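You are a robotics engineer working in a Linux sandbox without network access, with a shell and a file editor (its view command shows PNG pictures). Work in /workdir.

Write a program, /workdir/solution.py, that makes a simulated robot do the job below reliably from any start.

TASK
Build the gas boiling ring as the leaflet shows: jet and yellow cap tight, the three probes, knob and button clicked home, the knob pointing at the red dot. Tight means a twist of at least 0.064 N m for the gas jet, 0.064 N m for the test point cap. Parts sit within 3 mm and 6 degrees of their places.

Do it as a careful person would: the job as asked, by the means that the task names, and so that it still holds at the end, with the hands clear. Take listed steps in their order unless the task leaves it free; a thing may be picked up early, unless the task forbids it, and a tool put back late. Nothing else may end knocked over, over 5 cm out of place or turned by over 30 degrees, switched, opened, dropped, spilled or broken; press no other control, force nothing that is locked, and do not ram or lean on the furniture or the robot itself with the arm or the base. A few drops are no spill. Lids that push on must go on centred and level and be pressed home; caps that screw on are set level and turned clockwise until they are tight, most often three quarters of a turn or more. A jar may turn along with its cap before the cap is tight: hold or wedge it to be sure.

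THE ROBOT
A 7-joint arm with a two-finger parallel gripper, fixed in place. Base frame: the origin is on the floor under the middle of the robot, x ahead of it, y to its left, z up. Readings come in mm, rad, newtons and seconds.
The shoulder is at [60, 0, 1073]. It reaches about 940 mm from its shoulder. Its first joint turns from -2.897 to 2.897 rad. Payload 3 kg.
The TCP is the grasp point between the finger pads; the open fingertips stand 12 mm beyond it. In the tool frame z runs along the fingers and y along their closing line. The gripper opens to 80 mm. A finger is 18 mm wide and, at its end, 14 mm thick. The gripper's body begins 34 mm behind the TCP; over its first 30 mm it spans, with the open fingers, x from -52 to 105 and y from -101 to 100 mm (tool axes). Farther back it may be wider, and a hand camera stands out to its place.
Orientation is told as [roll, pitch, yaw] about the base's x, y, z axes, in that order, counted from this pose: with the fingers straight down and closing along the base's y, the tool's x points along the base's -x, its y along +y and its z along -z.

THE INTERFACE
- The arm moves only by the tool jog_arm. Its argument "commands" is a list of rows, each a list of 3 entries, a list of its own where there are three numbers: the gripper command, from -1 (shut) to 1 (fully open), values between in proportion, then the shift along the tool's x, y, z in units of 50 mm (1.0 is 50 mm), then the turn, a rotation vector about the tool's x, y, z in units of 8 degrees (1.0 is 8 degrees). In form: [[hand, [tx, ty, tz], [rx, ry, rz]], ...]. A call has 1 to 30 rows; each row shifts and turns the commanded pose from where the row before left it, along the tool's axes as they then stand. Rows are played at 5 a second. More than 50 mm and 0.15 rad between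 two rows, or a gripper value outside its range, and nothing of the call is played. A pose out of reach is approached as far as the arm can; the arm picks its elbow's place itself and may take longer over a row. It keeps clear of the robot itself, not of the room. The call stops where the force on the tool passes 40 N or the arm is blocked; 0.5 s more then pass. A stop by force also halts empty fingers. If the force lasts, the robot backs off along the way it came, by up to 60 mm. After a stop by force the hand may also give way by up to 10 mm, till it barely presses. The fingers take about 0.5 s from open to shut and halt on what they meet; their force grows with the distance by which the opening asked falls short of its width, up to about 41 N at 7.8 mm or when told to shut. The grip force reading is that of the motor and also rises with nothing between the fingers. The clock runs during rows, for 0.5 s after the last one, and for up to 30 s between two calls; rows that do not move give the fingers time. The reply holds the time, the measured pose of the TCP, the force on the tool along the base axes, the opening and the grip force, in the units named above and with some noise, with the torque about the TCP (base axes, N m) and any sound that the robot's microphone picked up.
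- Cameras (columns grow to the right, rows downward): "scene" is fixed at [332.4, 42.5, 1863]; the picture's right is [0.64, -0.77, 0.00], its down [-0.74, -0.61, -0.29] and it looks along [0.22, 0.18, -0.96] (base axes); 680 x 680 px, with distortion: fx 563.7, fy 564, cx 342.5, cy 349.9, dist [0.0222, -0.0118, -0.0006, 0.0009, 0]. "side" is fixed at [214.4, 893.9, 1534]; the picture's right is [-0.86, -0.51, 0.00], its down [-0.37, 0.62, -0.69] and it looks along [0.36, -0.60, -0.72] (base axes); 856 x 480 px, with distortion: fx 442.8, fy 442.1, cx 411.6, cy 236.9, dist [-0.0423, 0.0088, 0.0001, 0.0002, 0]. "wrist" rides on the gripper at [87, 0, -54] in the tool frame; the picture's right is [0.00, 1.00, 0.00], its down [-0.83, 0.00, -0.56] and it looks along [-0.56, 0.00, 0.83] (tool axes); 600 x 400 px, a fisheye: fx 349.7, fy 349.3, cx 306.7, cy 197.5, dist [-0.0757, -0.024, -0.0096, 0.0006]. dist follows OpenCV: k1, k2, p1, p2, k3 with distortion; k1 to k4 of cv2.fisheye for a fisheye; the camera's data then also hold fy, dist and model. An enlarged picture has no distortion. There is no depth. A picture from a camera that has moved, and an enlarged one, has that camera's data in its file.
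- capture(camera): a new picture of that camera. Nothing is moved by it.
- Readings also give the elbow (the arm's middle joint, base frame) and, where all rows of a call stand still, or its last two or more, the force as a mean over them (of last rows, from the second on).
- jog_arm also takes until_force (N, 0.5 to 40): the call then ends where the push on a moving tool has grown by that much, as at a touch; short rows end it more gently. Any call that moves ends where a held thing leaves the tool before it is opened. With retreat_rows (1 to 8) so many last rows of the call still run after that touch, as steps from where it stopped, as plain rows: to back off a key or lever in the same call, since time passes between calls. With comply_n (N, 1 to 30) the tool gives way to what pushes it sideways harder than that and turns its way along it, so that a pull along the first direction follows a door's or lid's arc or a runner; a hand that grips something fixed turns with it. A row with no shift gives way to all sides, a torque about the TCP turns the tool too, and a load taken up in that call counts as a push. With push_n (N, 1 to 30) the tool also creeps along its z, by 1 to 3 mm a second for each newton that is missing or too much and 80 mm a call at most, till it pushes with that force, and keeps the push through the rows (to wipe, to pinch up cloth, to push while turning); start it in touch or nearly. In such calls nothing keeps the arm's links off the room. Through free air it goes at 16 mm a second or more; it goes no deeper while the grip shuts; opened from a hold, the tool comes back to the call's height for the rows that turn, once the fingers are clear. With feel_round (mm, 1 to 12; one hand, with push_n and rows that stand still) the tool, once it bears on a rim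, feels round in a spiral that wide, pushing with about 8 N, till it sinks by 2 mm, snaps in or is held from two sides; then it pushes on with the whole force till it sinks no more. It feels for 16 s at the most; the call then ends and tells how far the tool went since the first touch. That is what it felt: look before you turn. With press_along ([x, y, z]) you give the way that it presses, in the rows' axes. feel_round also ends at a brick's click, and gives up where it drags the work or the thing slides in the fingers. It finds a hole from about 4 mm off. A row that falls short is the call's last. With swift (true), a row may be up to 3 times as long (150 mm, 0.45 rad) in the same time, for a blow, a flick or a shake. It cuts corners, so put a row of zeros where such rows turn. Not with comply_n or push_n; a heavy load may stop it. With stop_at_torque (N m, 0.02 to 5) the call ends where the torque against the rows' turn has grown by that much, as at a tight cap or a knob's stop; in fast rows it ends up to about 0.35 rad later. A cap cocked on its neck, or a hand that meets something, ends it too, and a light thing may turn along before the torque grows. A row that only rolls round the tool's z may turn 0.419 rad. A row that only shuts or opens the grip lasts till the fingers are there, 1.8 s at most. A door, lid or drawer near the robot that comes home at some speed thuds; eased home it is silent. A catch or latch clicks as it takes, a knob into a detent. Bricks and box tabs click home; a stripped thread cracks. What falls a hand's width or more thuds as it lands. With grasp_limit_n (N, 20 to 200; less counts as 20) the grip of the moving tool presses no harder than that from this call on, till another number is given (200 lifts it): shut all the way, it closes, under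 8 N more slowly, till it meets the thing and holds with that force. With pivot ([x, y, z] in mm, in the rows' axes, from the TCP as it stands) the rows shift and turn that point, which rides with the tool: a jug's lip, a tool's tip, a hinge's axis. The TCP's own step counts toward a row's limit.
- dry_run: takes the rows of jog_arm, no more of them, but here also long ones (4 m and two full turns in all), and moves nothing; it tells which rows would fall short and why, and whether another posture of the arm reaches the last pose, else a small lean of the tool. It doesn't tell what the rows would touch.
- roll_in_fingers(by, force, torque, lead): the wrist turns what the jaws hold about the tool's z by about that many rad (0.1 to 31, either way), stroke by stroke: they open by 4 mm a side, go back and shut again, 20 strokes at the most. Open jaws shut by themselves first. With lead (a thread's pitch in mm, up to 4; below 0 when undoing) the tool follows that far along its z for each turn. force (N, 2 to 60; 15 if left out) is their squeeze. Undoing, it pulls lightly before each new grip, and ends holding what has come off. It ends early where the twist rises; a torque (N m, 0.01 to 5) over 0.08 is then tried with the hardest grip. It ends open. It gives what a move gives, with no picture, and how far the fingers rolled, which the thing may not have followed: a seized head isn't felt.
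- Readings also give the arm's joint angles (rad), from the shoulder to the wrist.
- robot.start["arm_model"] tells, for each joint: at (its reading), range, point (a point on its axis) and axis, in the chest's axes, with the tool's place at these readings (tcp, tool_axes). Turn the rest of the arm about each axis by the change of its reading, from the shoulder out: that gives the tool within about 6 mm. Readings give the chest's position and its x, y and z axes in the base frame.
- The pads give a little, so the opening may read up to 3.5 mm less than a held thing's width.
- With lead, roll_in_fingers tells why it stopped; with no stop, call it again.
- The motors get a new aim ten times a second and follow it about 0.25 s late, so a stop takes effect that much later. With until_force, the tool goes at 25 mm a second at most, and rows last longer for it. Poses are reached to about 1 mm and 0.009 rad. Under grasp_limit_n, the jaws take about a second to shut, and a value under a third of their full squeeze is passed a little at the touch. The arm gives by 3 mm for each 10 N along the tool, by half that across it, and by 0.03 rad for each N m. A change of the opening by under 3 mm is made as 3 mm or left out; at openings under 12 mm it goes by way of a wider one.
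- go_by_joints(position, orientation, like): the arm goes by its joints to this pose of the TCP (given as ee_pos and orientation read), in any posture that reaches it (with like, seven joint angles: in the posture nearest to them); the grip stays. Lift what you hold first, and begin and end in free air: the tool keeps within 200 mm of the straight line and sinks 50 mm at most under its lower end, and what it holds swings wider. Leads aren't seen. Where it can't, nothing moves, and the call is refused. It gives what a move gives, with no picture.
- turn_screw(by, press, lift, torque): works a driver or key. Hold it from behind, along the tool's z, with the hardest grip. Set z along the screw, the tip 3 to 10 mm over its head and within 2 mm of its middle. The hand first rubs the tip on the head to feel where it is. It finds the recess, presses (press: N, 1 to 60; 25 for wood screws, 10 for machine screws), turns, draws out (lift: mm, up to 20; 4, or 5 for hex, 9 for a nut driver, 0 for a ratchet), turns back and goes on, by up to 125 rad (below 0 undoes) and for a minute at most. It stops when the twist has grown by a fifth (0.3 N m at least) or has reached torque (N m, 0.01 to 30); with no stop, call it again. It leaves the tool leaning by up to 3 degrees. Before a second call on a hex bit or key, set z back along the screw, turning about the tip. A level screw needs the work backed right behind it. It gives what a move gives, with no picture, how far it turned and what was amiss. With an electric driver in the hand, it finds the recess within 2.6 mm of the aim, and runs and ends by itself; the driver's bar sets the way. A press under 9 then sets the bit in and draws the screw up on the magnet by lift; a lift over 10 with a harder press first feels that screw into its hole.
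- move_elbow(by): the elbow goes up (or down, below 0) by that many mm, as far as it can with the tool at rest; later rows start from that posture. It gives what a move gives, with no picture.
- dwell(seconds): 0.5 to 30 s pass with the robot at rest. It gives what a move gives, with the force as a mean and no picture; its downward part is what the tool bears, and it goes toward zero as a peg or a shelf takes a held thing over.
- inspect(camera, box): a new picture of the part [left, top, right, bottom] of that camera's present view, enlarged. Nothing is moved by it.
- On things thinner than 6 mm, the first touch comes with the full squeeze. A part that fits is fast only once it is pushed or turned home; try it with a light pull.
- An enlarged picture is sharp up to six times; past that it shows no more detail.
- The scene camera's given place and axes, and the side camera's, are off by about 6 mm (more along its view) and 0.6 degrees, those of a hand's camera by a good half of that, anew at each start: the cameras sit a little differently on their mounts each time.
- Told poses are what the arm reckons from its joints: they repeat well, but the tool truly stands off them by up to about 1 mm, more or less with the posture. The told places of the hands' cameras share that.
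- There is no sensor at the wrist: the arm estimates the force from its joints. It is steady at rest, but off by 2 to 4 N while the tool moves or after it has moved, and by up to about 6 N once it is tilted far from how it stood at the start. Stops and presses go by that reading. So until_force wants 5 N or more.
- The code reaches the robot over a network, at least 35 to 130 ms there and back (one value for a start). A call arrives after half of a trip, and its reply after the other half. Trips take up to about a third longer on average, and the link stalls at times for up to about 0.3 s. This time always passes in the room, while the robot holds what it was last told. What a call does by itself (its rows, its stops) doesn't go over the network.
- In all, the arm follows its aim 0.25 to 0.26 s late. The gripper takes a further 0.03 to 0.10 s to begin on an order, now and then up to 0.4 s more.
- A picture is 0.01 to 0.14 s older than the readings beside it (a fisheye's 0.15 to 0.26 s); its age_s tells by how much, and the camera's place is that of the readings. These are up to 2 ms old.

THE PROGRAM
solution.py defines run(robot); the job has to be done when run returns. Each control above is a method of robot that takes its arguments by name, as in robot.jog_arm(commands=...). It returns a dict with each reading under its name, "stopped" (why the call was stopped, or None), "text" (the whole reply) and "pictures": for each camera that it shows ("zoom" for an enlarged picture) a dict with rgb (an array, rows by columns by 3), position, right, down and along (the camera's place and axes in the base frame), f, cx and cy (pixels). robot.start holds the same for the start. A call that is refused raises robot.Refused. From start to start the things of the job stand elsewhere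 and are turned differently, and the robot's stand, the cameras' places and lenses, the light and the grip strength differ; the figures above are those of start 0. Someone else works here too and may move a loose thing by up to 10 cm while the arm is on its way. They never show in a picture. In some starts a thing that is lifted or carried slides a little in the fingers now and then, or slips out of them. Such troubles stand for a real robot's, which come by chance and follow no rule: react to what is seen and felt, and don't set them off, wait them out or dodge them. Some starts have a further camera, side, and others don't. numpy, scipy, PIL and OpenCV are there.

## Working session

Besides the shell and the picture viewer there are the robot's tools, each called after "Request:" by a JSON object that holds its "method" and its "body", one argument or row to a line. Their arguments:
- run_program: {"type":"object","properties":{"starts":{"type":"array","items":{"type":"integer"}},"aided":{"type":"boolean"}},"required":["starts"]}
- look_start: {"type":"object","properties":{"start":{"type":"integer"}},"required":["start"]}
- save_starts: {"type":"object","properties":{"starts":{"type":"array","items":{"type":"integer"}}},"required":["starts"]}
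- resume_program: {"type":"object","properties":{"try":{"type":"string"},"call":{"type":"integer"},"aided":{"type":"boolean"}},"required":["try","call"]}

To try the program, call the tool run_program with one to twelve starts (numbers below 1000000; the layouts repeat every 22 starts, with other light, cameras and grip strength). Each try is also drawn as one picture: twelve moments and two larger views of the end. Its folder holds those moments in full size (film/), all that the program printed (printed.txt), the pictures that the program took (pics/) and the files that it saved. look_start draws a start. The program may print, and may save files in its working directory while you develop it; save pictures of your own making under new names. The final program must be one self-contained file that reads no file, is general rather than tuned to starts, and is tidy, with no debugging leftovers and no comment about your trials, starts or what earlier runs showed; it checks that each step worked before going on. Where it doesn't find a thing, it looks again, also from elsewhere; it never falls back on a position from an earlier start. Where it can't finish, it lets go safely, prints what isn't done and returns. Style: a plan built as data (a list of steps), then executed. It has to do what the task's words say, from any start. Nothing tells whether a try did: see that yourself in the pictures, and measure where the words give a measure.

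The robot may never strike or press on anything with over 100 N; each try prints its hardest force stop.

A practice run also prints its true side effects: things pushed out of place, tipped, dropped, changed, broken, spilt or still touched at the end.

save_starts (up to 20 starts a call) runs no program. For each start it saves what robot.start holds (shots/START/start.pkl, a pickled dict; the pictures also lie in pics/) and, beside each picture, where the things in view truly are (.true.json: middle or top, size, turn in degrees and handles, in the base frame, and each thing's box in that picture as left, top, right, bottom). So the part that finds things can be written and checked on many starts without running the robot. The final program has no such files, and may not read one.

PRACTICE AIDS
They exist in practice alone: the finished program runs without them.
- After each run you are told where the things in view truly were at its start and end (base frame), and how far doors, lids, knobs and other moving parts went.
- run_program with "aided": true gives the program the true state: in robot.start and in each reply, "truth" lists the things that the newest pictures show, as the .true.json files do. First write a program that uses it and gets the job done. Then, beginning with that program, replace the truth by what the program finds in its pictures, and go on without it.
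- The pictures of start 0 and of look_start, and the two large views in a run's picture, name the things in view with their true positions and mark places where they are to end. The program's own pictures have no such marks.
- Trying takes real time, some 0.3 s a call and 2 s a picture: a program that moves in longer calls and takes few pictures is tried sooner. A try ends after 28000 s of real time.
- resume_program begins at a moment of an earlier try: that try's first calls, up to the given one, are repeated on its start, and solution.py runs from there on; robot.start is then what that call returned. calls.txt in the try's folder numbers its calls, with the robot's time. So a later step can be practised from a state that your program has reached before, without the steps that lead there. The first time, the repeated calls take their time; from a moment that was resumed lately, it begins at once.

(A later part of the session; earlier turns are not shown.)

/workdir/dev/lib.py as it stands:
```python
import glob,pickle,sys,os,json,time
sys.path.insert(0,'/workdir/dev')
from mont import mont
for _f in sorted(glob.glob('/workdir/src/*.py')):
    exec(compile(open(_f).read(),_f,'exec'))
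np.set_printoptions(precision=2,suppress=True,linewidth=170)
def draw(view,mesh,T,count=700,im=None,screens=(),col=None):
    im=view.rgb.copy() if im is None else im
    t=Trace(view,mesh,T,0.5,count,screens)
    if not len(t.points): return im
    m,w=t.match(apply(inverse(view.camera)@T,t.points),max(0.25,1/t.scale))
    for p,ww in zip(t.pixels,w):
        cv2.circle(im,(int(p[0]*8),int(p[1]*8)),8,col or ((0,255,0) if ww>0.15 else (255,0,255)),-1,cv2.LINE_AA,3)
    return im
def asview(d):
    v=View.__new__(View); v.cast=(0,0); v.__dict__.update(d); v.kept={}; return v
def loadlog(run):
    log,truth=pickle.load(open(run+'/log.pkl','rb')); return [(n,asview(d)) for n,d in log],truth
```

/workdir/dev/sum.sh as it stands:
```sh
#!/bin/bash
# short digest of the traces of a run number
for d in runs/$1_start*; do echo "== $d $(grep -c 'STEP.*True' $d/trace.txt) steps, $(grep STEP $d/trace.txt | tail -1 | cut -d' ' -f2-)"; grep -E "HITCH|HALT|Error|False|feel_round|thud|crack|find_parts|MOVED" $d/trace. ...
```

Request:
{"method": "run_program", "body": {
  "starts": [8,19,2,4],
  "aided": true
}}

```text
start 8: the program ran to its end; ended at 1657 s after 766 calls; force stops 0; side effects: none; picture: runs/024_start8/film.png
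truly, at the start (base frame, mm): gas boiling ring middle [365.0, 560.0, 788.0], turned -52.0 degrees; spill ring middle [177.0, 788.0, 757.0], turned 46.0 degrees; burner body middle [-92.0, 806.0, 762.0], turned -168.0 degrees; flame ring middle [71.0, 700.0, 757.0], turned -45.0 degrees; burner cap middle [124.0, 597.0, 756.0], turned -9.0 degrees; pan rest middle [587.0, 497.0, 787.0], turned 44.0 degrees; pan rest middle [629.0, 454.0, 787.0], turned 44.0 degrees; pan rest middle [671.0, 411.0, 787.0], turned 44.0 degrees; pan rest middle [713.0, 368.0, 787.0], turned 44.0 degrees; knob bezel middle [593.0, 121.0, 744.0], turned 57.0 degrees; gas jet middle [730.0, 314.0, 749.0], turned 55.0 degrees; igniter middle [558.0, 386.0, 774.0], turned -46.0 degrees; thermocouple middle [597.0, 346.0, 776.0], turned -46.0 degrees; pilot burner middle [520.0, 425.0, 773.0], turned -46.0 degrees; gas knob middle [510.0, 268.0, 762.0], turned 0.0 degrees; spark button middle [575.0, 290.0, 756.0], turned -46.0 degrees
truly, at the end (base frame, mm): gas boiling ring middle [364.0, 560.0, 788.0], turned -52.0 degrees; spill ring middle [376.0, 570.0, 819.0], turned -86.0 degrees; burner body middle [376.0, 570.0, 832.0], turned -79.0 degrees; flame ring middle [375.0, 570.0, 856.0], turned -120.0 degrees; burner cap middle [375.0, 571.0, 868.0], turned 162.0 degrees; pan rest middle [299.0, 579.0, 849.0], turned 173.0 degrees; pan rest middle [453.0, 560.0, 849.0], turned -7.0 degrees; pan rest middle [366.0, 492.0, 849.0], turned -97.0 degrees; pan rest middle [386.0, 646.0, 849.0], turned 83.0 degrees; knob bezel middle [267.0, 486.0, 814.0], turned -167.0 degrees; gas jet middle [376.0, 569.0, 832.0], turned -122.0 degrees; igniter middle [349.0, 604.0, 837.0], turned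 -131.0 degrees; thermocouple middle [341.0, 542.0, 838.0], turned 7.0 degrees; pilot burner middle [403.0, 535.0, 835.0], turned 43.0 degrees; gas knob middle [268.0, 485.0, 833.0], turned -51.0 degrees; spark button middle [317.0, 422.0, 822.0], turned 57.0 degrees
gas jet: the fingers shut on 15.9 mm, not on the gas jet
gas jet: the fingers shut on 16.1 mm, not on the gas jet
gas jet: the fingers shut on 16.1 mm, not on the gas jet
gas jet: the fingers shut on 16.1 mm, not on the gas jet
gas jet: the fingers shut on 15.9 mm, not on the gas jet
gas jet: the fingers shut on 16.1 mm, not on the gas jet
gas jet: the fingers shut on 15.9 mm, not on the gas jet
burner body: the arm was stopped: stopped in row 4: the held thing left the tool; the commanded pose is now the measured one
flame ring: the arm was stopped: stopped in row 4: the held thing left the tool; the commanded pose is now the measured one
burner cap: the burner cap stays 5.5 mm over its seat
burner cap: the hand has no room to set the burner cap down
burner cap: the hand has no room to set the burner cap down
pan rest 3: the arm was stopped: stopped in row 5: the held thing left the tool; the commanded pose is now the measured one
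knob bezel: the arm was stopped: stopped in row 12: the held thing left the tool; the commanded pose is now the measured one
The boiling ring is built.

start 19: the program ran to its end; ended at 1157 s after 558 calls; force stops 0; side effects: none; picture: runs/024_start19/film.png
truly, at the start (base frame, mm): gas boiling ring middle [641.0, 227.0, 788.0], turned 87.0 degrees; spill ring middle [696.0, 518.0, 757.0], turned -97.0 degrees; burner body middle [543.0, 678.0, 767.0], turned -5.0 degrees; flame ring middle [499.0, 529.0, 757.0], turned 123.0 degrees; burner cap middle [502.0, 413.0, 756.0], turned -27.0 degrees; pan rest middle [738.0, 18.0, 787.0], turned 1.0 degrees; pan rest middle [739.0, -42.0, 787.0], turned 1.0 degrees; pan rest middle [741.0, -102.0, 787.0], turned 1.0 degrees; pan rest middle [742.0, -162.0, 787.0], turned 1.0 degrees; knob bezel middle [473.0, 15.0, 749.0], turned -134.0 degrees; gas jet middle [756.0, -248.0, 747.0], turned 17.0 degrees; igniter middle [641.0, -44.0, 774.0], turned -89.0 degrees; thermocouple middle [642.0, -99.0, 776.0], turned -89.0 degrees; pilot burner middle [640.0, 10.0, 773.0], turned -89.0 degrees; gas knob middle [524.0, -94.0, 762.0], turned -168.0 degrees; spark button middle [588.0, -126.0, 756.0], turned -89.0 degrees
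truly, at the end (base frame, mm): gas boiling ring middle [641.0, 227.0, 788.0], turned 87.0 degrees; spill ring middle [625.0, 228.0, 819.0], turned -152.0 degrees; burner body middle [626.0, 229.0, 832.0], turned -95.0 degrees; flame ring middle [626.0, 230.0, 856.0], turned 19.0 degrees; burner cap middle [626.0, 230.0, 868.0], turned 66.0 degrees; pan rest middle [568.0, 176.0, 849.0], turned -138.0 degrees; pan rest middle [684.0, 280.0, 849.0], turned 42.0 degrees; pan rest middle [574.0, 286.0, 849.0], turned 132.0 degrees; pan rest middle [678.0, 170.0, 849.0], turned -48.0 degrees; knob bezel middle [762.0, 221.0, 814.0], turned 41.0 degrees; gas jet middle [626.0, 228.0, 832.0], turned -173.0 degrees; igniter middle [624.0, 184.0, 837.0], turned 168.0 degrees; thermocouple middle [670.0, 226.0, 838.0], turned -50.0 degrees; pilot burner middle [628.0, 272.0, 835.0], turned 21.0 degrees; gas knob middle [763.0, 221.0, 833.0], turned 88.0 degrees; spark button middle [767.0, 300.0, 822.0], turned -34.0 degrees
spill ring: the spill ring is no longer where it was seen
pan rest 4: the arm was stopped: stopped in row 5: the held thing left the tool; the commanded pose is now the measured one
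The boiling ring is built.

start 2: the program ran to its end; ended at 1063 s after 534 calls; force stops 0; side effects: none; picture: runs/024_start2/film.png
truly, at the start (base frame, mm): gas boiling ring middle [565.0, -299.0, 788.0], turned -135.0 degrees; spill ring middle [806.0, -90.0, 757.0], turned -141.0 degrees; burner body middle [780.0, 157.0, 766.0], turned -64.0 degrees; flame ring middle [711.0, 29.0, 757.0], turned -141.0 degrees; burner cap middle [605.0, -61.0, 753.0], turned -91.0 degrees; pan rest middle [492.0, -511.0, 787.0], turned -43.0 degrees; pan rest middle [451.0, -555.0, 787.0], turned -43.0 degrees; pan rest middle [410.0, -599.0, 787.0], turned -43.0 degrees; pan rest middle [369.0, -643.0, 787.0], turned -43.0 degrees; knob bezel middle [124.0, -467.0, 744.0], turned 137.0 degrees; gas jet middle [296.0, -701.0, 747.0], turned -97.0 degrees; igniter middle [379.0, -488.0, 774.0], turned -133.0 degrees; thermocouple middle [341.0, -528.0, 776.0], turned -133.0 degrees; pilot burner middle [416.0, -447.0, 773.0], turned -133.0 degrees; gas knob middle [253.0, -450.0, 762.0], turned 141.0 degrees; spark button middle [268.0, -520.0, 756.0], turned -147.0 degrees
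truly, at the end (base frame, mm): gas boiling ring middle [564.0, -299.0, 788.0], turned -135.0 degrees; spill ring middle [574.0, -299.0, 825.0], turned -60.0 degrees; burner body middle [575.0, -309.0, 832.0], turned -145.0 degrees; flame ring middle [574.0, -309.0, 856.0], turned -130.0 degrees; burner cap middle [575.0, -309.0, 868.0], turned -86.0 degrees; pan rest middle [497.0, -309.0, 849.0], turned 180.0 degrees; pan rest middle [652.0, -310.0, 849.0], turned 0.0 degrees; pan rest middle [575.0, -232.0, 849.0], turned 90.0 degrees; pan rest middle [574.0, -387.0, 849.0], turned -90.0 degrees; knob bezel middle [478.0, -212.0, 814.0], turned -63.0 degrees; gas jet middle [575.0, -309.0, 832.0], turned 127.0 degrees; igniter middle [606.0, -278.0, 837.0], turned -104.0 degrees; thermocouple middle [544.0, -278.0, 838.0], turned 123.0 degrees; pilot burner middle [543.0, -340.0, 835.0], turned -41.0 degrees; gas knob middle [478.0, -212.0, 833.0], turned -134.0 degrees; spark button middle [421.0, -268.0, 822.0], turned -113.0 degrees
spark button: the spark button is no longer where it was seen
The boiling ring is built.

start 4: the program ran to its end; ended at 997 s after 498 calls; force stops 1, the hardest at 40 N; side effects: none; picture: runs/024_start4/film.png
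truly, at the start (base frame, mm): gas boiling ring middle [611.0, 148.0, 788.0], turned 94.0 degrees; spill ring middle [628.0, 449.0, 757.0], turned -97.0 degrees; burner body middle [523.0, 610.0, 766.0], turned 6.0 degrees; flame ring middle [439.0, 478.0, 757.0], turned 92.0 degrees; burner cap middle [463.0, 396.0, 756.0], turned -96.0 degrees; pan rest middle [682.0, -69.0, 787.0], turned -4.0 degrees; pan rest middle [678.0, -129.0, 787.0], turned -4.0 degrees; pan rest middle [673.0, -189.0, 787.0], turned -4.0 degrees; pan rest middle [669.0, -248.0, 787.0], turned -4.0 degrees; knob bezel middle [532.0, -348.0, 744.0], turned -127.0 degrees; gas jet middle [571.0, -236.0, 758.0], turned -94.0 degrees; igniter middle [580.0, -121.0, 774.0], turned -94.0 degrees; thermocouple middle [576.0, -176.0, 776.0], turned -94.0 degrees; pilot burner middle [584.0, -66.0, 773.0], turned -94.0 degrees; gas knob middle [468.0, -170.0, 762.0], turned -163.0 degrees; spark button middle [536.0, -217.0, 756.0], turned 145.0 degrees
truly, at the end (base frame, mm): gas boiling ring middle [611.0, 148.0, 788.0], turned 94.0 degrees; spill ring middle [596.0, 147.0, 819.0], turned -139.0 degrees; burner body middle [597.0, 148.0, 832.0], turned -13.0 degrees; flame ring middle [595.0, 148.0, 856.0], turned 22.0 degrees; burner cap middle [596.0, 148.0, 868.0], turned -127.0 degrees; pan rest middle [544.0, 89.0, 849.0], turned -131.0 degrees; pan rest middle [647.0, 206.0, 849.0], turned 49.0 degrees; pan rest middle [537.0, 198.0, 849.0], turned 139.0 degrees; pan rest middle [654.0, 96.0, 849.0], turned -41.0 degrees; knob bezel middle [732.0, 155.0, 814.0], turned 78.0 degrees; gas jet middle [596.0, 147.0, 832.0], turned -2.0 degrees; igniter middle [599.0, 103.0, 837.0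], turned -27.0 degrees; thermocouple middle [640.0, 150.0, 838.0], turned -46.0 degrees; pilot burner middle [593.0, 191.0, 835.0], turned 12.0 degrees; gas knob middle [733.0, 156.0, 833.0], turned 92.0 degrees; spark button middle [728.0, 236.0, 822.0], turned -143.0 degrees
The boiling ring is built.
```

```bash
cd /workdir; dev/sum.sh 024 45 150; grep -n -B22 -A3 "STEP spill" runs/024_start2/trace.txt | cut -c1-170
```

```text
== runs/024_start19 16 steps, STEP spark button True clock 1152 real 1782
[26] find_parts 47s wanted 16 found 17
[38]   refine pan rest False 0.34 at [432.3 -74.4 780.3] tilt 6 err [-306.7  -32.4   -6.7] truetilt 2
[42]   HALT [609.5 309.2 819. ] [0. 1. 0.]
[46]   refine gas jet False 0.54 at [ 755.6 -247.7  748.3] tilt 90 err [-0.4  0.3  1.3] truetilt 90
[226]    MOVED spill ring [-32.  57.   0.] tilt 0 0
[228]   refine spill ring False 0.55 at [695.4 518.8 757.1] tilt 0 err [ 31.4 -56.2   0.1] truetilt 0
[230]   refine spill ring False 0.55 at [695.4 518.8 757.1] tilt 0 err [ 31.4 -56.2   0.1] truetilt 0
[230] HITCH the spill ring is no longer where it was seen
[234]   refine spill ring False 0.55 at [695.4 518.8 757.1] tilt 0 err [ 31.4 -56.2   0.1] truetilt 0
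[236] find_parts 2s wanted 1 found 1
[438] HITCH the arm was stopped: stopped in row 5: the held thing left the tool; the commanded pose is now the measured one
== runs/024_start2 16 steps, STEP spark button True clock 1058 real 2166
[32] find_parts 42s wanted 16 found 16
[38]   HALT [ 500.6 -348.6  819.2] [-0.7 -0.7  0. ]
[81]     jog_arm {'push_n': 8, 'feel_round': 4} [570.4, -313.9, 839.0] F [1.0, 2.0, 0.1] w 15.9 ['stopped in row 12: it sank and bears again, or is he
[230]    MOVED spill ring [-5.  3.  0.] tilt 0 0
[324]    MOVED spill ring [ 0. 10.  6.] tilt 0 4
[493]    MOVED spark button [ 77. -59.   0.] tilt 0 0
[495]   refine spark button False 0.60 at [ 265.7 -521.3  756.6] tilt 1 err [-77.3  57.7   0.6] truetilt 0
[497]   refine spark button False 0.60 at [ 265.7 -521.3  756.6] tilt 1 err [-77.3  57.7   0.6] truetilt 0
[497] HITCH the spark button is no longer where it was seen
[501]   refine spark button False 0.60 at [ 265.7 -521.3  756.6] tilt 1 err [-77.3  57.7   0.6] truetilt 0
[503] find_parts 2s wanted 1 found 1
== runs/024_start4 16 steps, STEP spark button True clock 992 real 1288
[25] find_parts 39s wanted 16 found 16
== runs/024_start8 16 steps, STEP spark button True clock 1652 real 2246
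[33] find_parts 45s wanted 16 found 18
[43]   refine pan rest False 0.45 at [-153.2  960.5  787.9] tilt 0 err [-740.2  463.5    0.9] truetilt 2
[51]   refine pan rest False 0.38 at [-118.9  913.2  779.7] tilt 0 err [-705.9  416.2   -7.3] truetilt 2
[54]   refine igniter False 0.16 at [700.3 450.2 774. ] tilt 0 err [142.3  64.2   0. ] truetilt 0
[68] find_parts 9s wanted 1 found 1
[70]   HALT [402.7 484.5 818.8] [1. 0. 0.]
[80] HITCH the fingers shut on 15.9 mm, not on the gas jet
[84]   HALT [402.7 484.5 818.8] [1. 0. 0.]
[93] HITCH the fingers shut on 16.1 mm, not on the gas jet
[97]   HALT [586.  227.9 756. ] [1. 0. 0.]
[106] HITCH the fingers shut on 16.1 mm, not on the gas jet
[110]   HALT [586.  227.9 756. ] [1. 0. 0.]
[119] HITCH the fingers shut on 16.1 mm, not on the gas jet
[123]   HALT [586.  227.9 756. ] [1. 0. 0.]
[132] HITCH the fingers shut on 15.9 mm, not on the gas jet
[136]   HALT [586.  227.9 756. ] [1. 0. 0.]
[145] HITCH the fingers shut on 16.1 mm, not on the gas jet
[149]   HALT [586.  227.9 756. ] [1. 0. 0.]
[158] HITCH the fingers shut on 15.9 mm, not on the gas jet
[162]   HALT [589. 235. 756.] [ 0.7 -0.7  0. ]
[204]     jog_arm {'push_n': 8, 'feel_round': 4} [382.6, 565.3, 837.3] F [1.2, 0.3, 0.8] w 16.1 ['stopped in row 12: it sank and bears again, or is he
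[254]   refine igniter False 0.49 at [339.1 539.5 836.7] tilt 0 err [-217.9  154.5   62.7] truetilt 0
[256] find_parts 3s wanted 1 found 1
[260]   refine igniter False 0.16 at [430.7 411.8 745.6] tilt 90 err [-126.3   26.8  -28.4] truetilt 0
[262] find_parts 3s wanted 1 found 1
[392] HITCH the arm was stopped: stopped in row 4: the held thing left the tool; the commanded pose is now the measured one
[396]   refine burner body False 1.00 at [ -4.7 763.4 769.5] tilt 0 err [ 57.3 -26.6   7.5] truetilt 0
[398] find_parts 6s wanted 1 found 1
[441] HITCH the arm was stopped: stopped in row 4: the held thing left the tool; the commanded pose is now the measured one
[445]   refine flame ring False 1.00 at [134.2 673.3 757. ] tilt 0 err [ 48.2 -21.7   0. ] truetilt 0
[447] find_parts 1s wanted 1 found 1
[499]     jog_arm {'push_n': 8, 'feel_round': 4} [371.6, 573.9, 880.8] F [2.0, -2.8, 7.0] w 56.4 []
[499] HITCH the burner cap stays 5.5 mm over its seat
[502] HITCH the hand has no room to set the burner cap down
[503] HITCH the hand has no room to set the burner cap down
[602] HITCH the arm was stopped: stopped in row 5: the held thing left the tool; the commanded pose is now the measured one
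[671]     jog_arm {} [368.0, 373.0, 870.5] F [0.2, -0.7, -0.7] w 0.0 ['heard: thud', 'stopped in row 12: the held thing left the tool']
[671] HITCH the arm was stopped: stopped in row 12: the held thing left the tool; the commanded pose is now the measured one
[675]   refine knob bezel False 1.00 at [368.  372.2 743.5] tilt 0 err [-26.   30.2  -8.5] truetilt 0
[677] find_parts 1s wanted 1 found 1
123-[213]   offer 0.3
124-[214]     jog_arm {'push_n': 30} [543.9, -340.0, 843.3] F [-1.6, 7.1, 29.4] w 11.1 ['heard: snap']
125-[218]      base 0.46 [-0.1  0.1 -0.1]
126-[218]   seat pilot burner [ 0.1  0.1 -0.4] [-0.2 -0.6 -0.4] 0.47
127-[218] STEP pilot burner True clock 572 real 1455
128-[221]   refine spill ring True 0.56 at [805.4 -90.3 757.1] tilt 0 err [-0.6 -0.3  0.1] truetilt 0
129-[221]   plan cost 1.3 at [  0.  -84.3  22.5] hold lean 0 tool x [-0.6  0.8 -0. ] z [ 0. -0. -1.]
130-[224]   refine spill ring True 0.51 at [805.4 -90.  757.3] tilt 0 err [-0.6 -0.   0.3] truetilt 0
131-[224]   plan cost 1.3 at [  0.  -84.3  22.5] hold lean 0 tool x [-0.6  0.8 -0. ] z [ 0. -0. -1.]
132-[229]   lower 0.6 [-0.4 -0.2] F [3.1, 1.3, 0.3]
133-[230]    MOVED spill ring [-5.  3.  0.] tilt 0 0
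134-[230]   grasp 3.6/4.2 [-0.  84.8 23.2]
135-[233]   gauge [ 6.4 -1.6  2.3] [ 2.  -0.1 -4.4] 0.12 0.42 n46 at [ 569.2 -314.   876. ] tilt 2 err [-0.8  0.   0. ] truetilt 2
136-[233]      base 0.35 [-0.2  0.2 -0.5]
137-[239]   lower -0.4 [0.4 0.4] F [1.9, -0.3, -1.2]
138-[240]   gauge [-0.1 -0.   0.1] [ 0.1 -0.1  0. ] 0.35 0.35 n46 at [ 574.3 -308.5  831. ] tilt 0 err [-0.7 -0.5  0. ] truetilt 0
139-[240]      base 0.40 [ 0.3  0.1 -0.5]
140-[244]     jog_arm {'until_force': 7.0} [615.7, -382.6, 833.3] F [1.9, 1.3, 0.8] w 3.6 ['stopped in row 4: touch']
141-[244]   lower 2.6 [ 0.  -0.5] F [1.9, 1.3, 0.8]
142-[244]   offer 0.6
143-[247]      base 0.40 [-0.1 -0.7 -0.8]
144-[247]   seat spill ring [-0.7  0.1 -0.1] [-0.  -0.2  1.7] 0.48
145:[247] STEP spill ring True clock 618 real 1517
146-[249]   refine burner body True 0.55 at [779.6 156.8 767.3] tilt 14 err [-0.4 -0.2  1.3] truetilt 14
147-[249]   plan cost 0.7 at [ 0. -0. 42.] hold lean 0 tool x [-0.1 -1.   0.2] z [-0.  -0.2 -1. ]
148-[252]   refine burner body True 0.57 at [778.7 157.3 767.4] tilt 14 err [-1.3  0.3  1.4] truetilt 14
```

```bash
cd /workdir && r(){ awk -F'[][]' -v a=$2 -v b=$3 '$2>=a && $2<=b' runs/$1/trace.txt | cut -c1-165; echo; }; r 024_start2 296 345; r 024_start8 68 82; r 024_start8 250 270;  r 024_start8 484 520 | grep -v "base 0"; grep -E "force" runs/024_start4/trace.txt | grep -v "until_force" | cut -c1-200
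```

```text
[298]   lower 1.7 [ 0.4 -0.5] F [1.4, -0.1, 3.2]
[298]   offer -0.3
[301]      base 0.51 [ 0.3 -0.1  0.1]
[301]   seat flame ring [ 0.1  0.5 -0.3] [0.7 0.5 0.5] 0.39
[301] STEP flame ring True clock 698 real 1636
[303]   refine burner cap True 0.71 at [603.8 -61.4 753.1] tilt 20 err [-1.2 -0.4  0.1] truetilt 22
[303]   plan cost 2.9 at [ 0.   0.  19.5] hold lean 25 tool x [-0.9 -0.4  0.1] z [-0.1  0.  -1. ]
[306]   refine burner cap True 0.60 at [603.8 -61.3 753.7] tilt 22 err [-1.2 -0.3  0.7] truetilt 22
[306]   plan cost 3.1 at [ 0.   0.  19.5] hold lean 25 tool x [-0.9 -0.4  0.1] z [-0.1  0.1 -1. ]
[311]   lower 0.1 [ 0.1 -0.1] F [2.5, -0.5, -0.3]
[312]   grasp 57.0/58 [-8.3  0.2 17.8]
[315]   gauge [ 0.2 -0.2 -0.3] [ 0. -0. -0.] 0.42 0.45 n10 at [ 574.6 -310.3  899. ] tilt 0 err [-0.4 -0.3  1. ] truetilt 1
[315]      base 0.50 [ 0.2  0.3 -0. ]
[319]   lower 0.6 [-0.1 -0.4] F [1.7, 1.8, -1.6]
[320]   gauge [ 0.2 -0.  -0.1] [-0.1 -0.   0.2] 0.49 0.49 n10 at [ 574.  -309.3  880.4] tilt 0 err [-1.  -0.3  1.4] truetilt 1
[320]      base 0.53 [-0.3 -0.2  0. ]
[324]    MOVED spill ring [ 0. 10.  6.] tilt 0 4
[324]   lower 2.6 [0.7 0.3] F [1.1, 3.2, 3.2]
[324]   offer 0.6
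[327]      base 0.42 [-0.2 -0.4 -0.2]
[327]   seat burner cap [-0.8  0.2 -0.6] [0.5 0.6 0.3] 0.58
[327] STEP burner cap True clock 736 real 1686
[327]   plan cost 0.4 at [ 0.  0. 73.] hold lean 0 tool x [-0.7  0.7 -0. ] z [ 0.1 -0.  -1. ]
[327]   plan cost 0.4 at [ 0.  0. 73.] hold lean 0 tool x [-0.7  0.7 -0. ] z [ 0.1 -0.  -1. ]
[327]   plan cost 0.4 at [-0. -0. 73.] hold lean 0 tool x [-0.7  0.7 -0. ] z [ 0. -0. -1.]
[327]   plan cost 0.4 at [-0. -0. 73.] hold lean 0 tool x [-0.7  0.7  0. ] z [ 0.  0. -1.]
[327]   plan cost 0.4 at [ 0.  0. 73.] hold lean 0 tool x [-0.7  0.7 -0. ] z [ 0.1 -0.  -1. ]
[327]   plan cost 0.4 at [ 0.  0. 73.] hold lean 0 tool x [-0.7  0.7 -0. ] z [ 0.1 -0.  -1. ]
[327]   plan cost 0.4 at [-0. -0. 73.] hold lean 0 tool x [-0.7  0.7 -0. ] z [ 0. -0. -1.]
[327]   plan cost 0.4 at [-0. -0. 73.] hold lean 0 tool x [-0.7  0.7  0. ] z [ 0.  0. -1.]
[327]   plan cost 0.4 at [ 0.  0. 73.] hold lean 0 tool x [-0.7  0.7 -0. ] z [ 0.1 -0.  -1. ]
[327]   plan cost 0.4 at [ 0.  0. 73.] hold lean 0 tool x [-0.7  0.7 -0. ] z [ 0.1 -0.  -1. ]
[327]   plan cost 0.4 at [-0. -0. 73.] hold lean 0 tool x [-0.7  0.7 -0. ] z [ 0. -0. -1.]
[327]   plan cost 0.4 at [-0. -0. 73.] hold lean 0 tool x [-0.7  0.7  0. ] z [ 0.  0. -1.]
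[327]   plan cost 2.1 at [ 0.  0. 73.] hold lean 0 tool x [ 0.7 -0.7  0. ] z [ 0.1 -0.  -1. ]
[327]   plan cost 1.7 at [ 0.  0. 73.] hold lean 0 tool x [ 0.7 -0.7  0. ] z [ 0.1 -0.  -1. ]
[327]   plan cost 1.1 at [-0. -0. 73.] hold lean 0 tool x [ 0.7 -0.7  0. ] z [ 0. -0. -1.]
[327]   plan cost 2.3 at [-0. -0. 73.] hold lean 0 tool x [ 0.7 -0.7 -0. ] z [ 0.  0. -1.]
[330]   refine pan rest True 0.57 at [ 369.4 -643.1  787.1] tilt 3 err [ 0.4 -0.1  0.1] truetilt 2
[330]   plan cost 0.4 at [ 0. -0. 73.] hold lean 0 tool x [-0.7  0.7 -0. ] z [ 0. -0. -1.]
[333]   refine pan rest True 0.53 at [ 369.1 -643.1  787.1] tilt 2 err [ 0.1 -0.1  0.1] truetilt 2
[333]   plan cost 0.4 at [ 0.  0. 73.] hold lean 0 tool x [-0.7  0.7 -0. ] z [ 0. -0. -1.]
[338]   lower -0.4 [ 0.2 -0.4] F [1.0, 1.2, -2.0]
[339]   grasp 14.1/14 [ 0.4 -0.2 72.6]
[342]   gauge [0.6 0.1 0.1] [ 0.  -0.  -0.1] 0.55 0.55 n10 at [ 573.1 -387.9  903. ] tilt 0 err [0.1 1.1 0. ] truetilt 1
[342]      base 0.31 [-0.5  1.8 -0.1]

[68] find_parts 9s wanted 1 found 1
[68]       igniter 0.49 at [339.1 539.5 836.7] tilt 0 err [-218.9  153.5   62.7] truetilt 0
[70]   refine gas jet True 0.47 at [729.2 314.2 750. ] tilt 125 err [-0.8  0.2  1. ] truetilt 126
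[70]   plan none
[70]   HALT [402.7 484.5 818.8] [1. 0. 0.]
[70]   plan cost 12.0 at [-9.2 -0.1  5.4] hold lean 110 tool x [-0.8  0.5  0.3] z [-0.2  0.1 -1. ]
[74]   refine gas jet True 0.65 at [728.9 313.7 749.9] tilt 126 err [-1.1 -0.3  0.9] truetilt 126
[74]   plan cost 11.9 at [-9.2 -0.1  5.3] hold lean 111 tool x [-0.8  0.5  0.3] z [-0.2  0.1 -1. ]
[79]   lower 0.2 [-0.1  0.1] F [0.2, 0.1, 0.0]
[80] HITCH the fingers shut on 15.9 mm, not on the gas jet
[82]   RECOVERED False

[250]     roll_in_fingers {} [218.8, 548.7, 831.3] F [-1.2, 0.3, -1.5] w 26.8 ['stopped: the twist at the wrist rose to the torque asked for']
[252]      base 0.41 [ 0.3 -0.4  0.4]
[252]   seat test point cap [ 0.3  0.1 -0.1] [ 0.6 -0.3 -2. ] 0.59
[252] STEP test point cap True clock 816 real 1102
[254]   refine igniter False 0.49 at [339.1 539.5 836.7] tilt 0 err [-217.9  154.5   62.7] truetilt 0
[256] find_parts 3s wanted 1 found 1
[256]       igniter 0.25 at [429.7 412.9 745.6] tilt 90 err [-127.3   27.9  -28.4] truetilt 0
[258]   refine igniter True 0.16 at [430.7 411.8 745.6] tilt 90 err [-126.3   26.8  -28.4] truetilt 0
[260]   refine igniter False 0.16 at [430.7 411.8 745.6] tilt 90 err [-126.3   26.8  -28.4] truetilt 0
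[262] find_parts 3s wanted 1 found 1
[262]       igniter 0.30 at [558.6 385.9 774. ] tilt 1 err [ 1.6  0.9 -0. ] truetilt 0
[264]   refine igniter True 0.54 at [557.4 384.6 774.8] tilt 1 err [ 0.4 -0.4  0.8] truetilt 0
[266]   refine igniter True 0.46 at [557.5 385.1 775. ] tilt 1 err [0.5 0.1 1. ] truetilt 0
[266]   plan cost 0.7 at [ 0.  0. 36.] hold lean 0 tool x [0.9 0.4 0. ] z [ 0.  0. -1.]
[269]   refine igniter True 0.55 at [556.8 385.4 774.9] tilt 1 err [-0.2  0.4  0.9] truetilt 0
[269]   plan cost 1.4 at [ 0. -0. 33.] hold lean 15 tool x [0.9 0.3 0.2] z [ 0.2  0.1 -1. ]

[486]   lower -0.6 [-0.4  0.8] F [0.4, 0.5, 1.5]
[487]   grasp 56.7/58 [-0.3 -0.5 17.4]
[490]   gauge [ 1.7  0.2 -2.7] [ 0.1  5.7 -0.2] 0.11 0.22 n50 at [375.9 569.9 902.4] tilt 6 err [ 2.9 -6.1  0.4] truetilt 14
[494]   lower 0.5 [-0.6 -0.3] F [-0.2, 0.8, -1.3]
[495]   gauge [0.1 0.1 0. ] [ 0.  -0.   0.1] 0.18 0.20 n50 at [375.5 569.6 880. ] tilt 0 err [ 2.5 -6.4  0. ] truetilt 8
[498]     jog_arm {'until_force': 7.0} [375.6, 570.1, 882.3] F [0.0, 0.1, 1.1] w 56.7 ['stopped in row 5: touch']
[498]   lower 9.0 [-0.3  0.3] F [0.0, 0.1, 1.1]
[499]    MOVED burner body [-2.  1.  1.] tilt 0 3
[499]    MOVED flame ring [-3.  2.  1.] tilt 0 3
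[499]     jog_arm {'push_n': 8, 'feel_round': 4} [371.6, 573.9, 880.8] F [2.0, -2.8, 7.0] w 56.4 []
[499] HITCH the burner cap stays 5.5 mm over its seat
[500]    MOVED burner body [ 1. -1. -1.] tilt 3 0
[500]    MOVED flame ring [ 2. -1. -1.] tilt 3 0
[500]   RECOVERED True
[502]   gauge [-2.4 -0.3 -1. ] [ 1.8 -9.2  3.1] 0.05 0.23 n50 at [461.1 351.1 777.7] tilt 9 err [ 0.1 -5.9  0.7] truetilt 4
[502] HITCH the hand has no room to set the burner cap down
[503]   RECOVERED True
[503] HITCH the hand has no room to set the burner cap down
[504]   RECOVERED True
[509]     jog_arm {'until_force': 7.0} [146.5, 750.1, 765.0] F [-1.0, 0.0, -0.2] w 56.4 ['stopped in row 5: touch']
[509]   lower 2.5 [0.1 0.6] F [-1.0, 0.0, -0.2]
[510]    MOVED burner cap [ 0.  1. -3.] tilt 8 0
[513]   refine burner cap True 0.61 at [141.2 757.2 756. ] tilt 0 err [-0.8  0.2 -0. ] truetilt 0
[513]   plan cost 1.8 at [ 0. -0. 18.] hold lean 0 tool x [ 0.2 -1.  -0. ] z [-0.  0. -1.]
[516]   refine burner cap True 0.53 at [141.9 756.8 756.8] tilt 0 err [-0.1 -0.2  0.8] truetilt 0
[516]   plan cost 2.0 at [ 0.  0. 18.] hold lean 0 tool x [ 0.1 -1.   0. ] z [ 0. -0. -1.]

[434]     jog_arm {} [730.0, 155.2, 822.4] F [1.1, -2.9, -1.6] w 62.3 ['stopped in row 1: the force on the tool passed its limit at 40 N (the readings are from after the stop)']
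```

```bash
cd /workdir && r(){ awk -F'[][]' -v a=$2 -v b=$3 '$2>=a && $2<=b' runs/$1/trace.txt | cut -c1-165; echo; }; r 024_start19 432 460 | grep -v "base 0"; r 024_start8 596 625 | grep -v "base 0"; grep -n "F \[" runs/024_start4/trace.txt | grep -v "lower" | cut -c1-200 | grep -vE "snap|touch|rose" | head
```

```text
[436]   lower 0.6 [-0.5 -0.4] F [-1.8, 0.1, -0.4]
[437]   grasp 13.9/14 [-0.8  0.1 73.6]
[438]     jog_arm {} [770.0, -41.8, 853.5] F [-0.6, 0.0, 1.1] w 0.0 ['stopped in row 5: the held thing left the tool']
[438] HITCH the arm was stopped: stopped in row 5: the held thing left the tool; the commanded pose is now the measured one
[440]   RECOVERED False
[442]   refine pan rest True 0.55 at [737.9 -42.1 786.5] tilt 2 err [-1.1  0.9 -0.5] truetilt 2
[442]   plan cost 1.0 at [-0.   0.  65.5] hold lean 0 tool x [-1. -0. -0.] z [ 0. -0. -1.]
[445]   refine pan rest True 0.49 at [738.1 -42.2 787. ] tilt 2 err [-0.9  0.8  0. ] truetilt 2
[445]   plan cost 1.0 at [ 0.  -0.  65.5] hold lean 0 tool x [-1. -0. -0.] z [ 0. -0. -1.]
[450]   lower 0.1 [-0.6  0.2] F [-0.2, -0.2, 1.1]
[451]   grasp 13.9/14 [-0.6 -0.2 65.7]
[455]   gauge [-0.   0.1 -0. ] [ 0.  -0.   0.2] 0.34 0.42 n10 at [683.1 281.2 901.6] tilt 0 err [-0.9 -0.8 -0.4] truetilt 0
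[459]   lower -0.8 [-0.4 -0.4] F [-1.1, 0.0, -0.5]
[460]   gauge [-0.   0.1 -0. ] [ 0. -0. -0.] 0.36 0.41 n10 at [682.9 280.3 881.4] tilt 0 err [-1.1  0.3  0.4] truetilt 0

[600]   lower 0.4 [-0.2 -0.5] F [-0.9, 0.2, 1.0]
[601]   grasp 14.0/14 [-0.6  0.5 73.6]
[602]     jog_arm {} [691.4, 431.1, 853.3] F [-0.7, -0.3, -0.4] w 0.0 ['stopped in row 5: the held thing left the tool']
[602] HITCH the arm was stopped: stopped in row 5: the held thing left the tool; the commanded pose is now the measured one
[604]   RECOVERED False
[604]   plan cost 0.4 at [-0.  0. 73.] hold lean 0 tool x [-0.7 -0.7 -0.1] z [ 0.  0. -1.]
[604]   plan cost 0.5 at [ 0.  0. 73.] hold lean 0 tool x [-1.  0.  0.] z [ 0.  0. -1.]
[604]   plan cost 0.8 at [-0.  0. 73.] hold lean 0 tool x [0.7 0.7 0.1] z [ 0.  0. -1.]
[604]   plan cost 0.5 at [ 0.  0. 73.] hold lean 0 tool x [ 1. -0.  0.] z [ 0.  0. -1.]
[606]   refine pan rest True 0.57 at [584.5 496.8 786.3] tilt 3 err [-0.5  1.8 -0.7] truetilt 2
[606]   plan cost 0.4 at [ 0.  0. 73.] hold lean 0 tool x [-0.7 -0.7 -0. ] z [ 0.  0. -1.]
[609]   refine pan rest True 0.51 at [585.2 495.3 787. ] tilt 2 err [0.2 0.3 0. ] truetilt 2
[609]   plan cost 0.4 at [ 0. -0. 73.] hold lean 0 tool x [-0.7 -0.7 -0. ] z [ 0.  0. -1.]
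[614]   lower -0.8 [-0.  -0.1] F [0.7, 0.3, 1.0]
[615]   grasp 14.0/14 [-0.4  0.2 72.3]
[619]   gauge [ 0.3 -0.1 -0.1] [-0.  -0.  -0.2] 0.48 0.50 n10 at [300.2 579.3 901.6] tilt 0 err [ 0.2  0.3 -0.4] truetilt 0
[623]   lower 0.2 [-0.2  0.1] F [0.7, 0.6, -0.1]
[624]   gauge [-0. -0. -0.] [-0. -0.  0.] 0.48 0.51 n10 at [297.7 580.4 881.9] tilt 0 err [ 0.7  0.4 -0.1] truetilt 1

297:[434]     jog_arm {} [730.0, 155.2, 822.4] F [1.1, -2.9, -1.6] w 62.3 ['stopped in row 1: the force on the tool passed its limit at 40 N (the readings are from after the stop)']
```

```bash
cd /workdir && python dev/show.py runs/024_start8 490,495,502,254,258,54 3 560; cp v/a.png v/b.png; python dev/show.py runs/024_start2 320,327,342 3 560; awk -F'[][]' '$2>=425 && $2<=438' runs/024_start4/trace.txt | cut -c1-170; sed -n 1,24p runs/024_start8/trace.txt | cut -c1-130
```

```text
[428]   lower -0.1 [ 0.  -0.5] F [0.1, -1.7, -1.3]
[429]   gauge [ 0.1  0.1 -0.2] [ 0.  -0.1  0.3] 0.40 0.43 n10 at [733.2 156.  829.2] tilt 0 err [1.2 1.  1.2] truetilt 0
[429]      base 0.36 [-0.4 -0.1  0.3]
[433]   lower 1.8 [ 0.2 -0.4] F [3.9, -0.5, 2.9]
[433]   offer -0.2
[434]     jog_arm {} [730.0, 155.2, 822.4] F [1.1, -2.9, -1.6] w 62.3 ['stopped in row 1: the force on the tool passed its limit at 40 N (the readings are from after the 
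[436]      base 0.37 [-0.9 -0.3  0. ]
[436]   seat knob bezel [-0.6  0.3  0. ] [-0.2  0.5 -0.3] 0.51
[436] STEP knob bezel True clock 892 real 1136
[438]   refine gas knob True 0.49 at [ 467.  -169.9  762.1] tilt 0 err [0.  0.1 0.1] truetilt 0
[438]   plan cost 0.6 at [ 0.  0. 26.] hold lean 0 tool x [ 0.3 -0.9 -0. ] z [ 0.  0. -1.]
[2] find_base [724.2  97.2 810.6] 0.08
[4] find_base [581.5 379.  802.4] 0.10
[6]     move_elbow {} [601.6, -140.5, 1263.4] F [0.3, 0.7, -0.2] w 80.1 []
[8] find_base [ 478.3 -129.8  815.5] 0.07
[11] find_base [375.  562.2 813.1] 0.43
[13] find_base [378.9 562.1 814.8] 0.45
[20] calibrate [375.8 570.  810.2] [ 3.  -3.2  8.6] [-5.3  9.9 -3.9] 0.43
[33] find_parts 45s wanted 16 found 18
[33]       flame ring 0.56 at [ 70.9 701.2 758.3] tilt 3 err [-0.1  1.2  1.3] truetilt 0
[33]       knob bezel 0.56 at [594.2 122.2 743.4] tilt 1 err [ 1.2  1.2 -0.6] truetilt 0
[33]       pan rest 0.54 at [668.1 411.7 787.4] tilt 4 err [-2.9  0.7  0.4] truetilt 2
[33]       pan rest 0.54 at [625.9 454.6 787.5] tilt 4 err [-3.1  0.6  0.5] truetilt 2
[33]       test point cap 0.54 at [552.9 192.9 755.1] tilt 8
[33]       spill ring 0.53 at [177.1 790.9 756.1] tilt 0 err [ 0.1  2.9 -0.9] truetilt 0
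[33]       pan rest 0.50 at [584.4 497.9 787.4] tilt 2 err [-2.6  0.9  0.4] truetilt 2
[33]       pilot burner 0.49 at [518.8 426.9 772.5] tilt 2 err [-1.2  1.9 -0.5] truetilt 0
[33]       burner cap 0.48 at [120.4 597.4 748. ] tilt 2 err [-3.6  0.4 -8. ] truetilt 0
[33]       spark button 0.47 at [574.9 291.3 755.3] tilt 4 err [-0.1  1.3 -0.7] truetilt 0
[33]       pan rest 0.47 at [709.8 369.6 787.5] tilt 2 err [-3.2  1.6  0.5] truetilt 2
[33]       pan rest 0.45 at [-153.2  960.5  787.9] tilt 0 err [-740.2  463.5    0.9] truetilt 2
[33]       gas knob 0.43 at [508.7 267.8 761.7] tilt 1 err [-1.3 -0.2 -0.3] truetilt 0
[33]       burner body 0.42 at [-93.  805.9 761.6] tilt 0 err [-1.  -0.1 -0.4] truetilt 0
[33]       gas jet 0.39 at [728.3 316.1 750. ] tilt 129 err [-1.7  2.1  1. ] truetilt 126
[33]       thermocouple 0.38 at [595.1 348.  775.5] tilt 2 err [-1.9  2.  -0.5] truetilt 0
```

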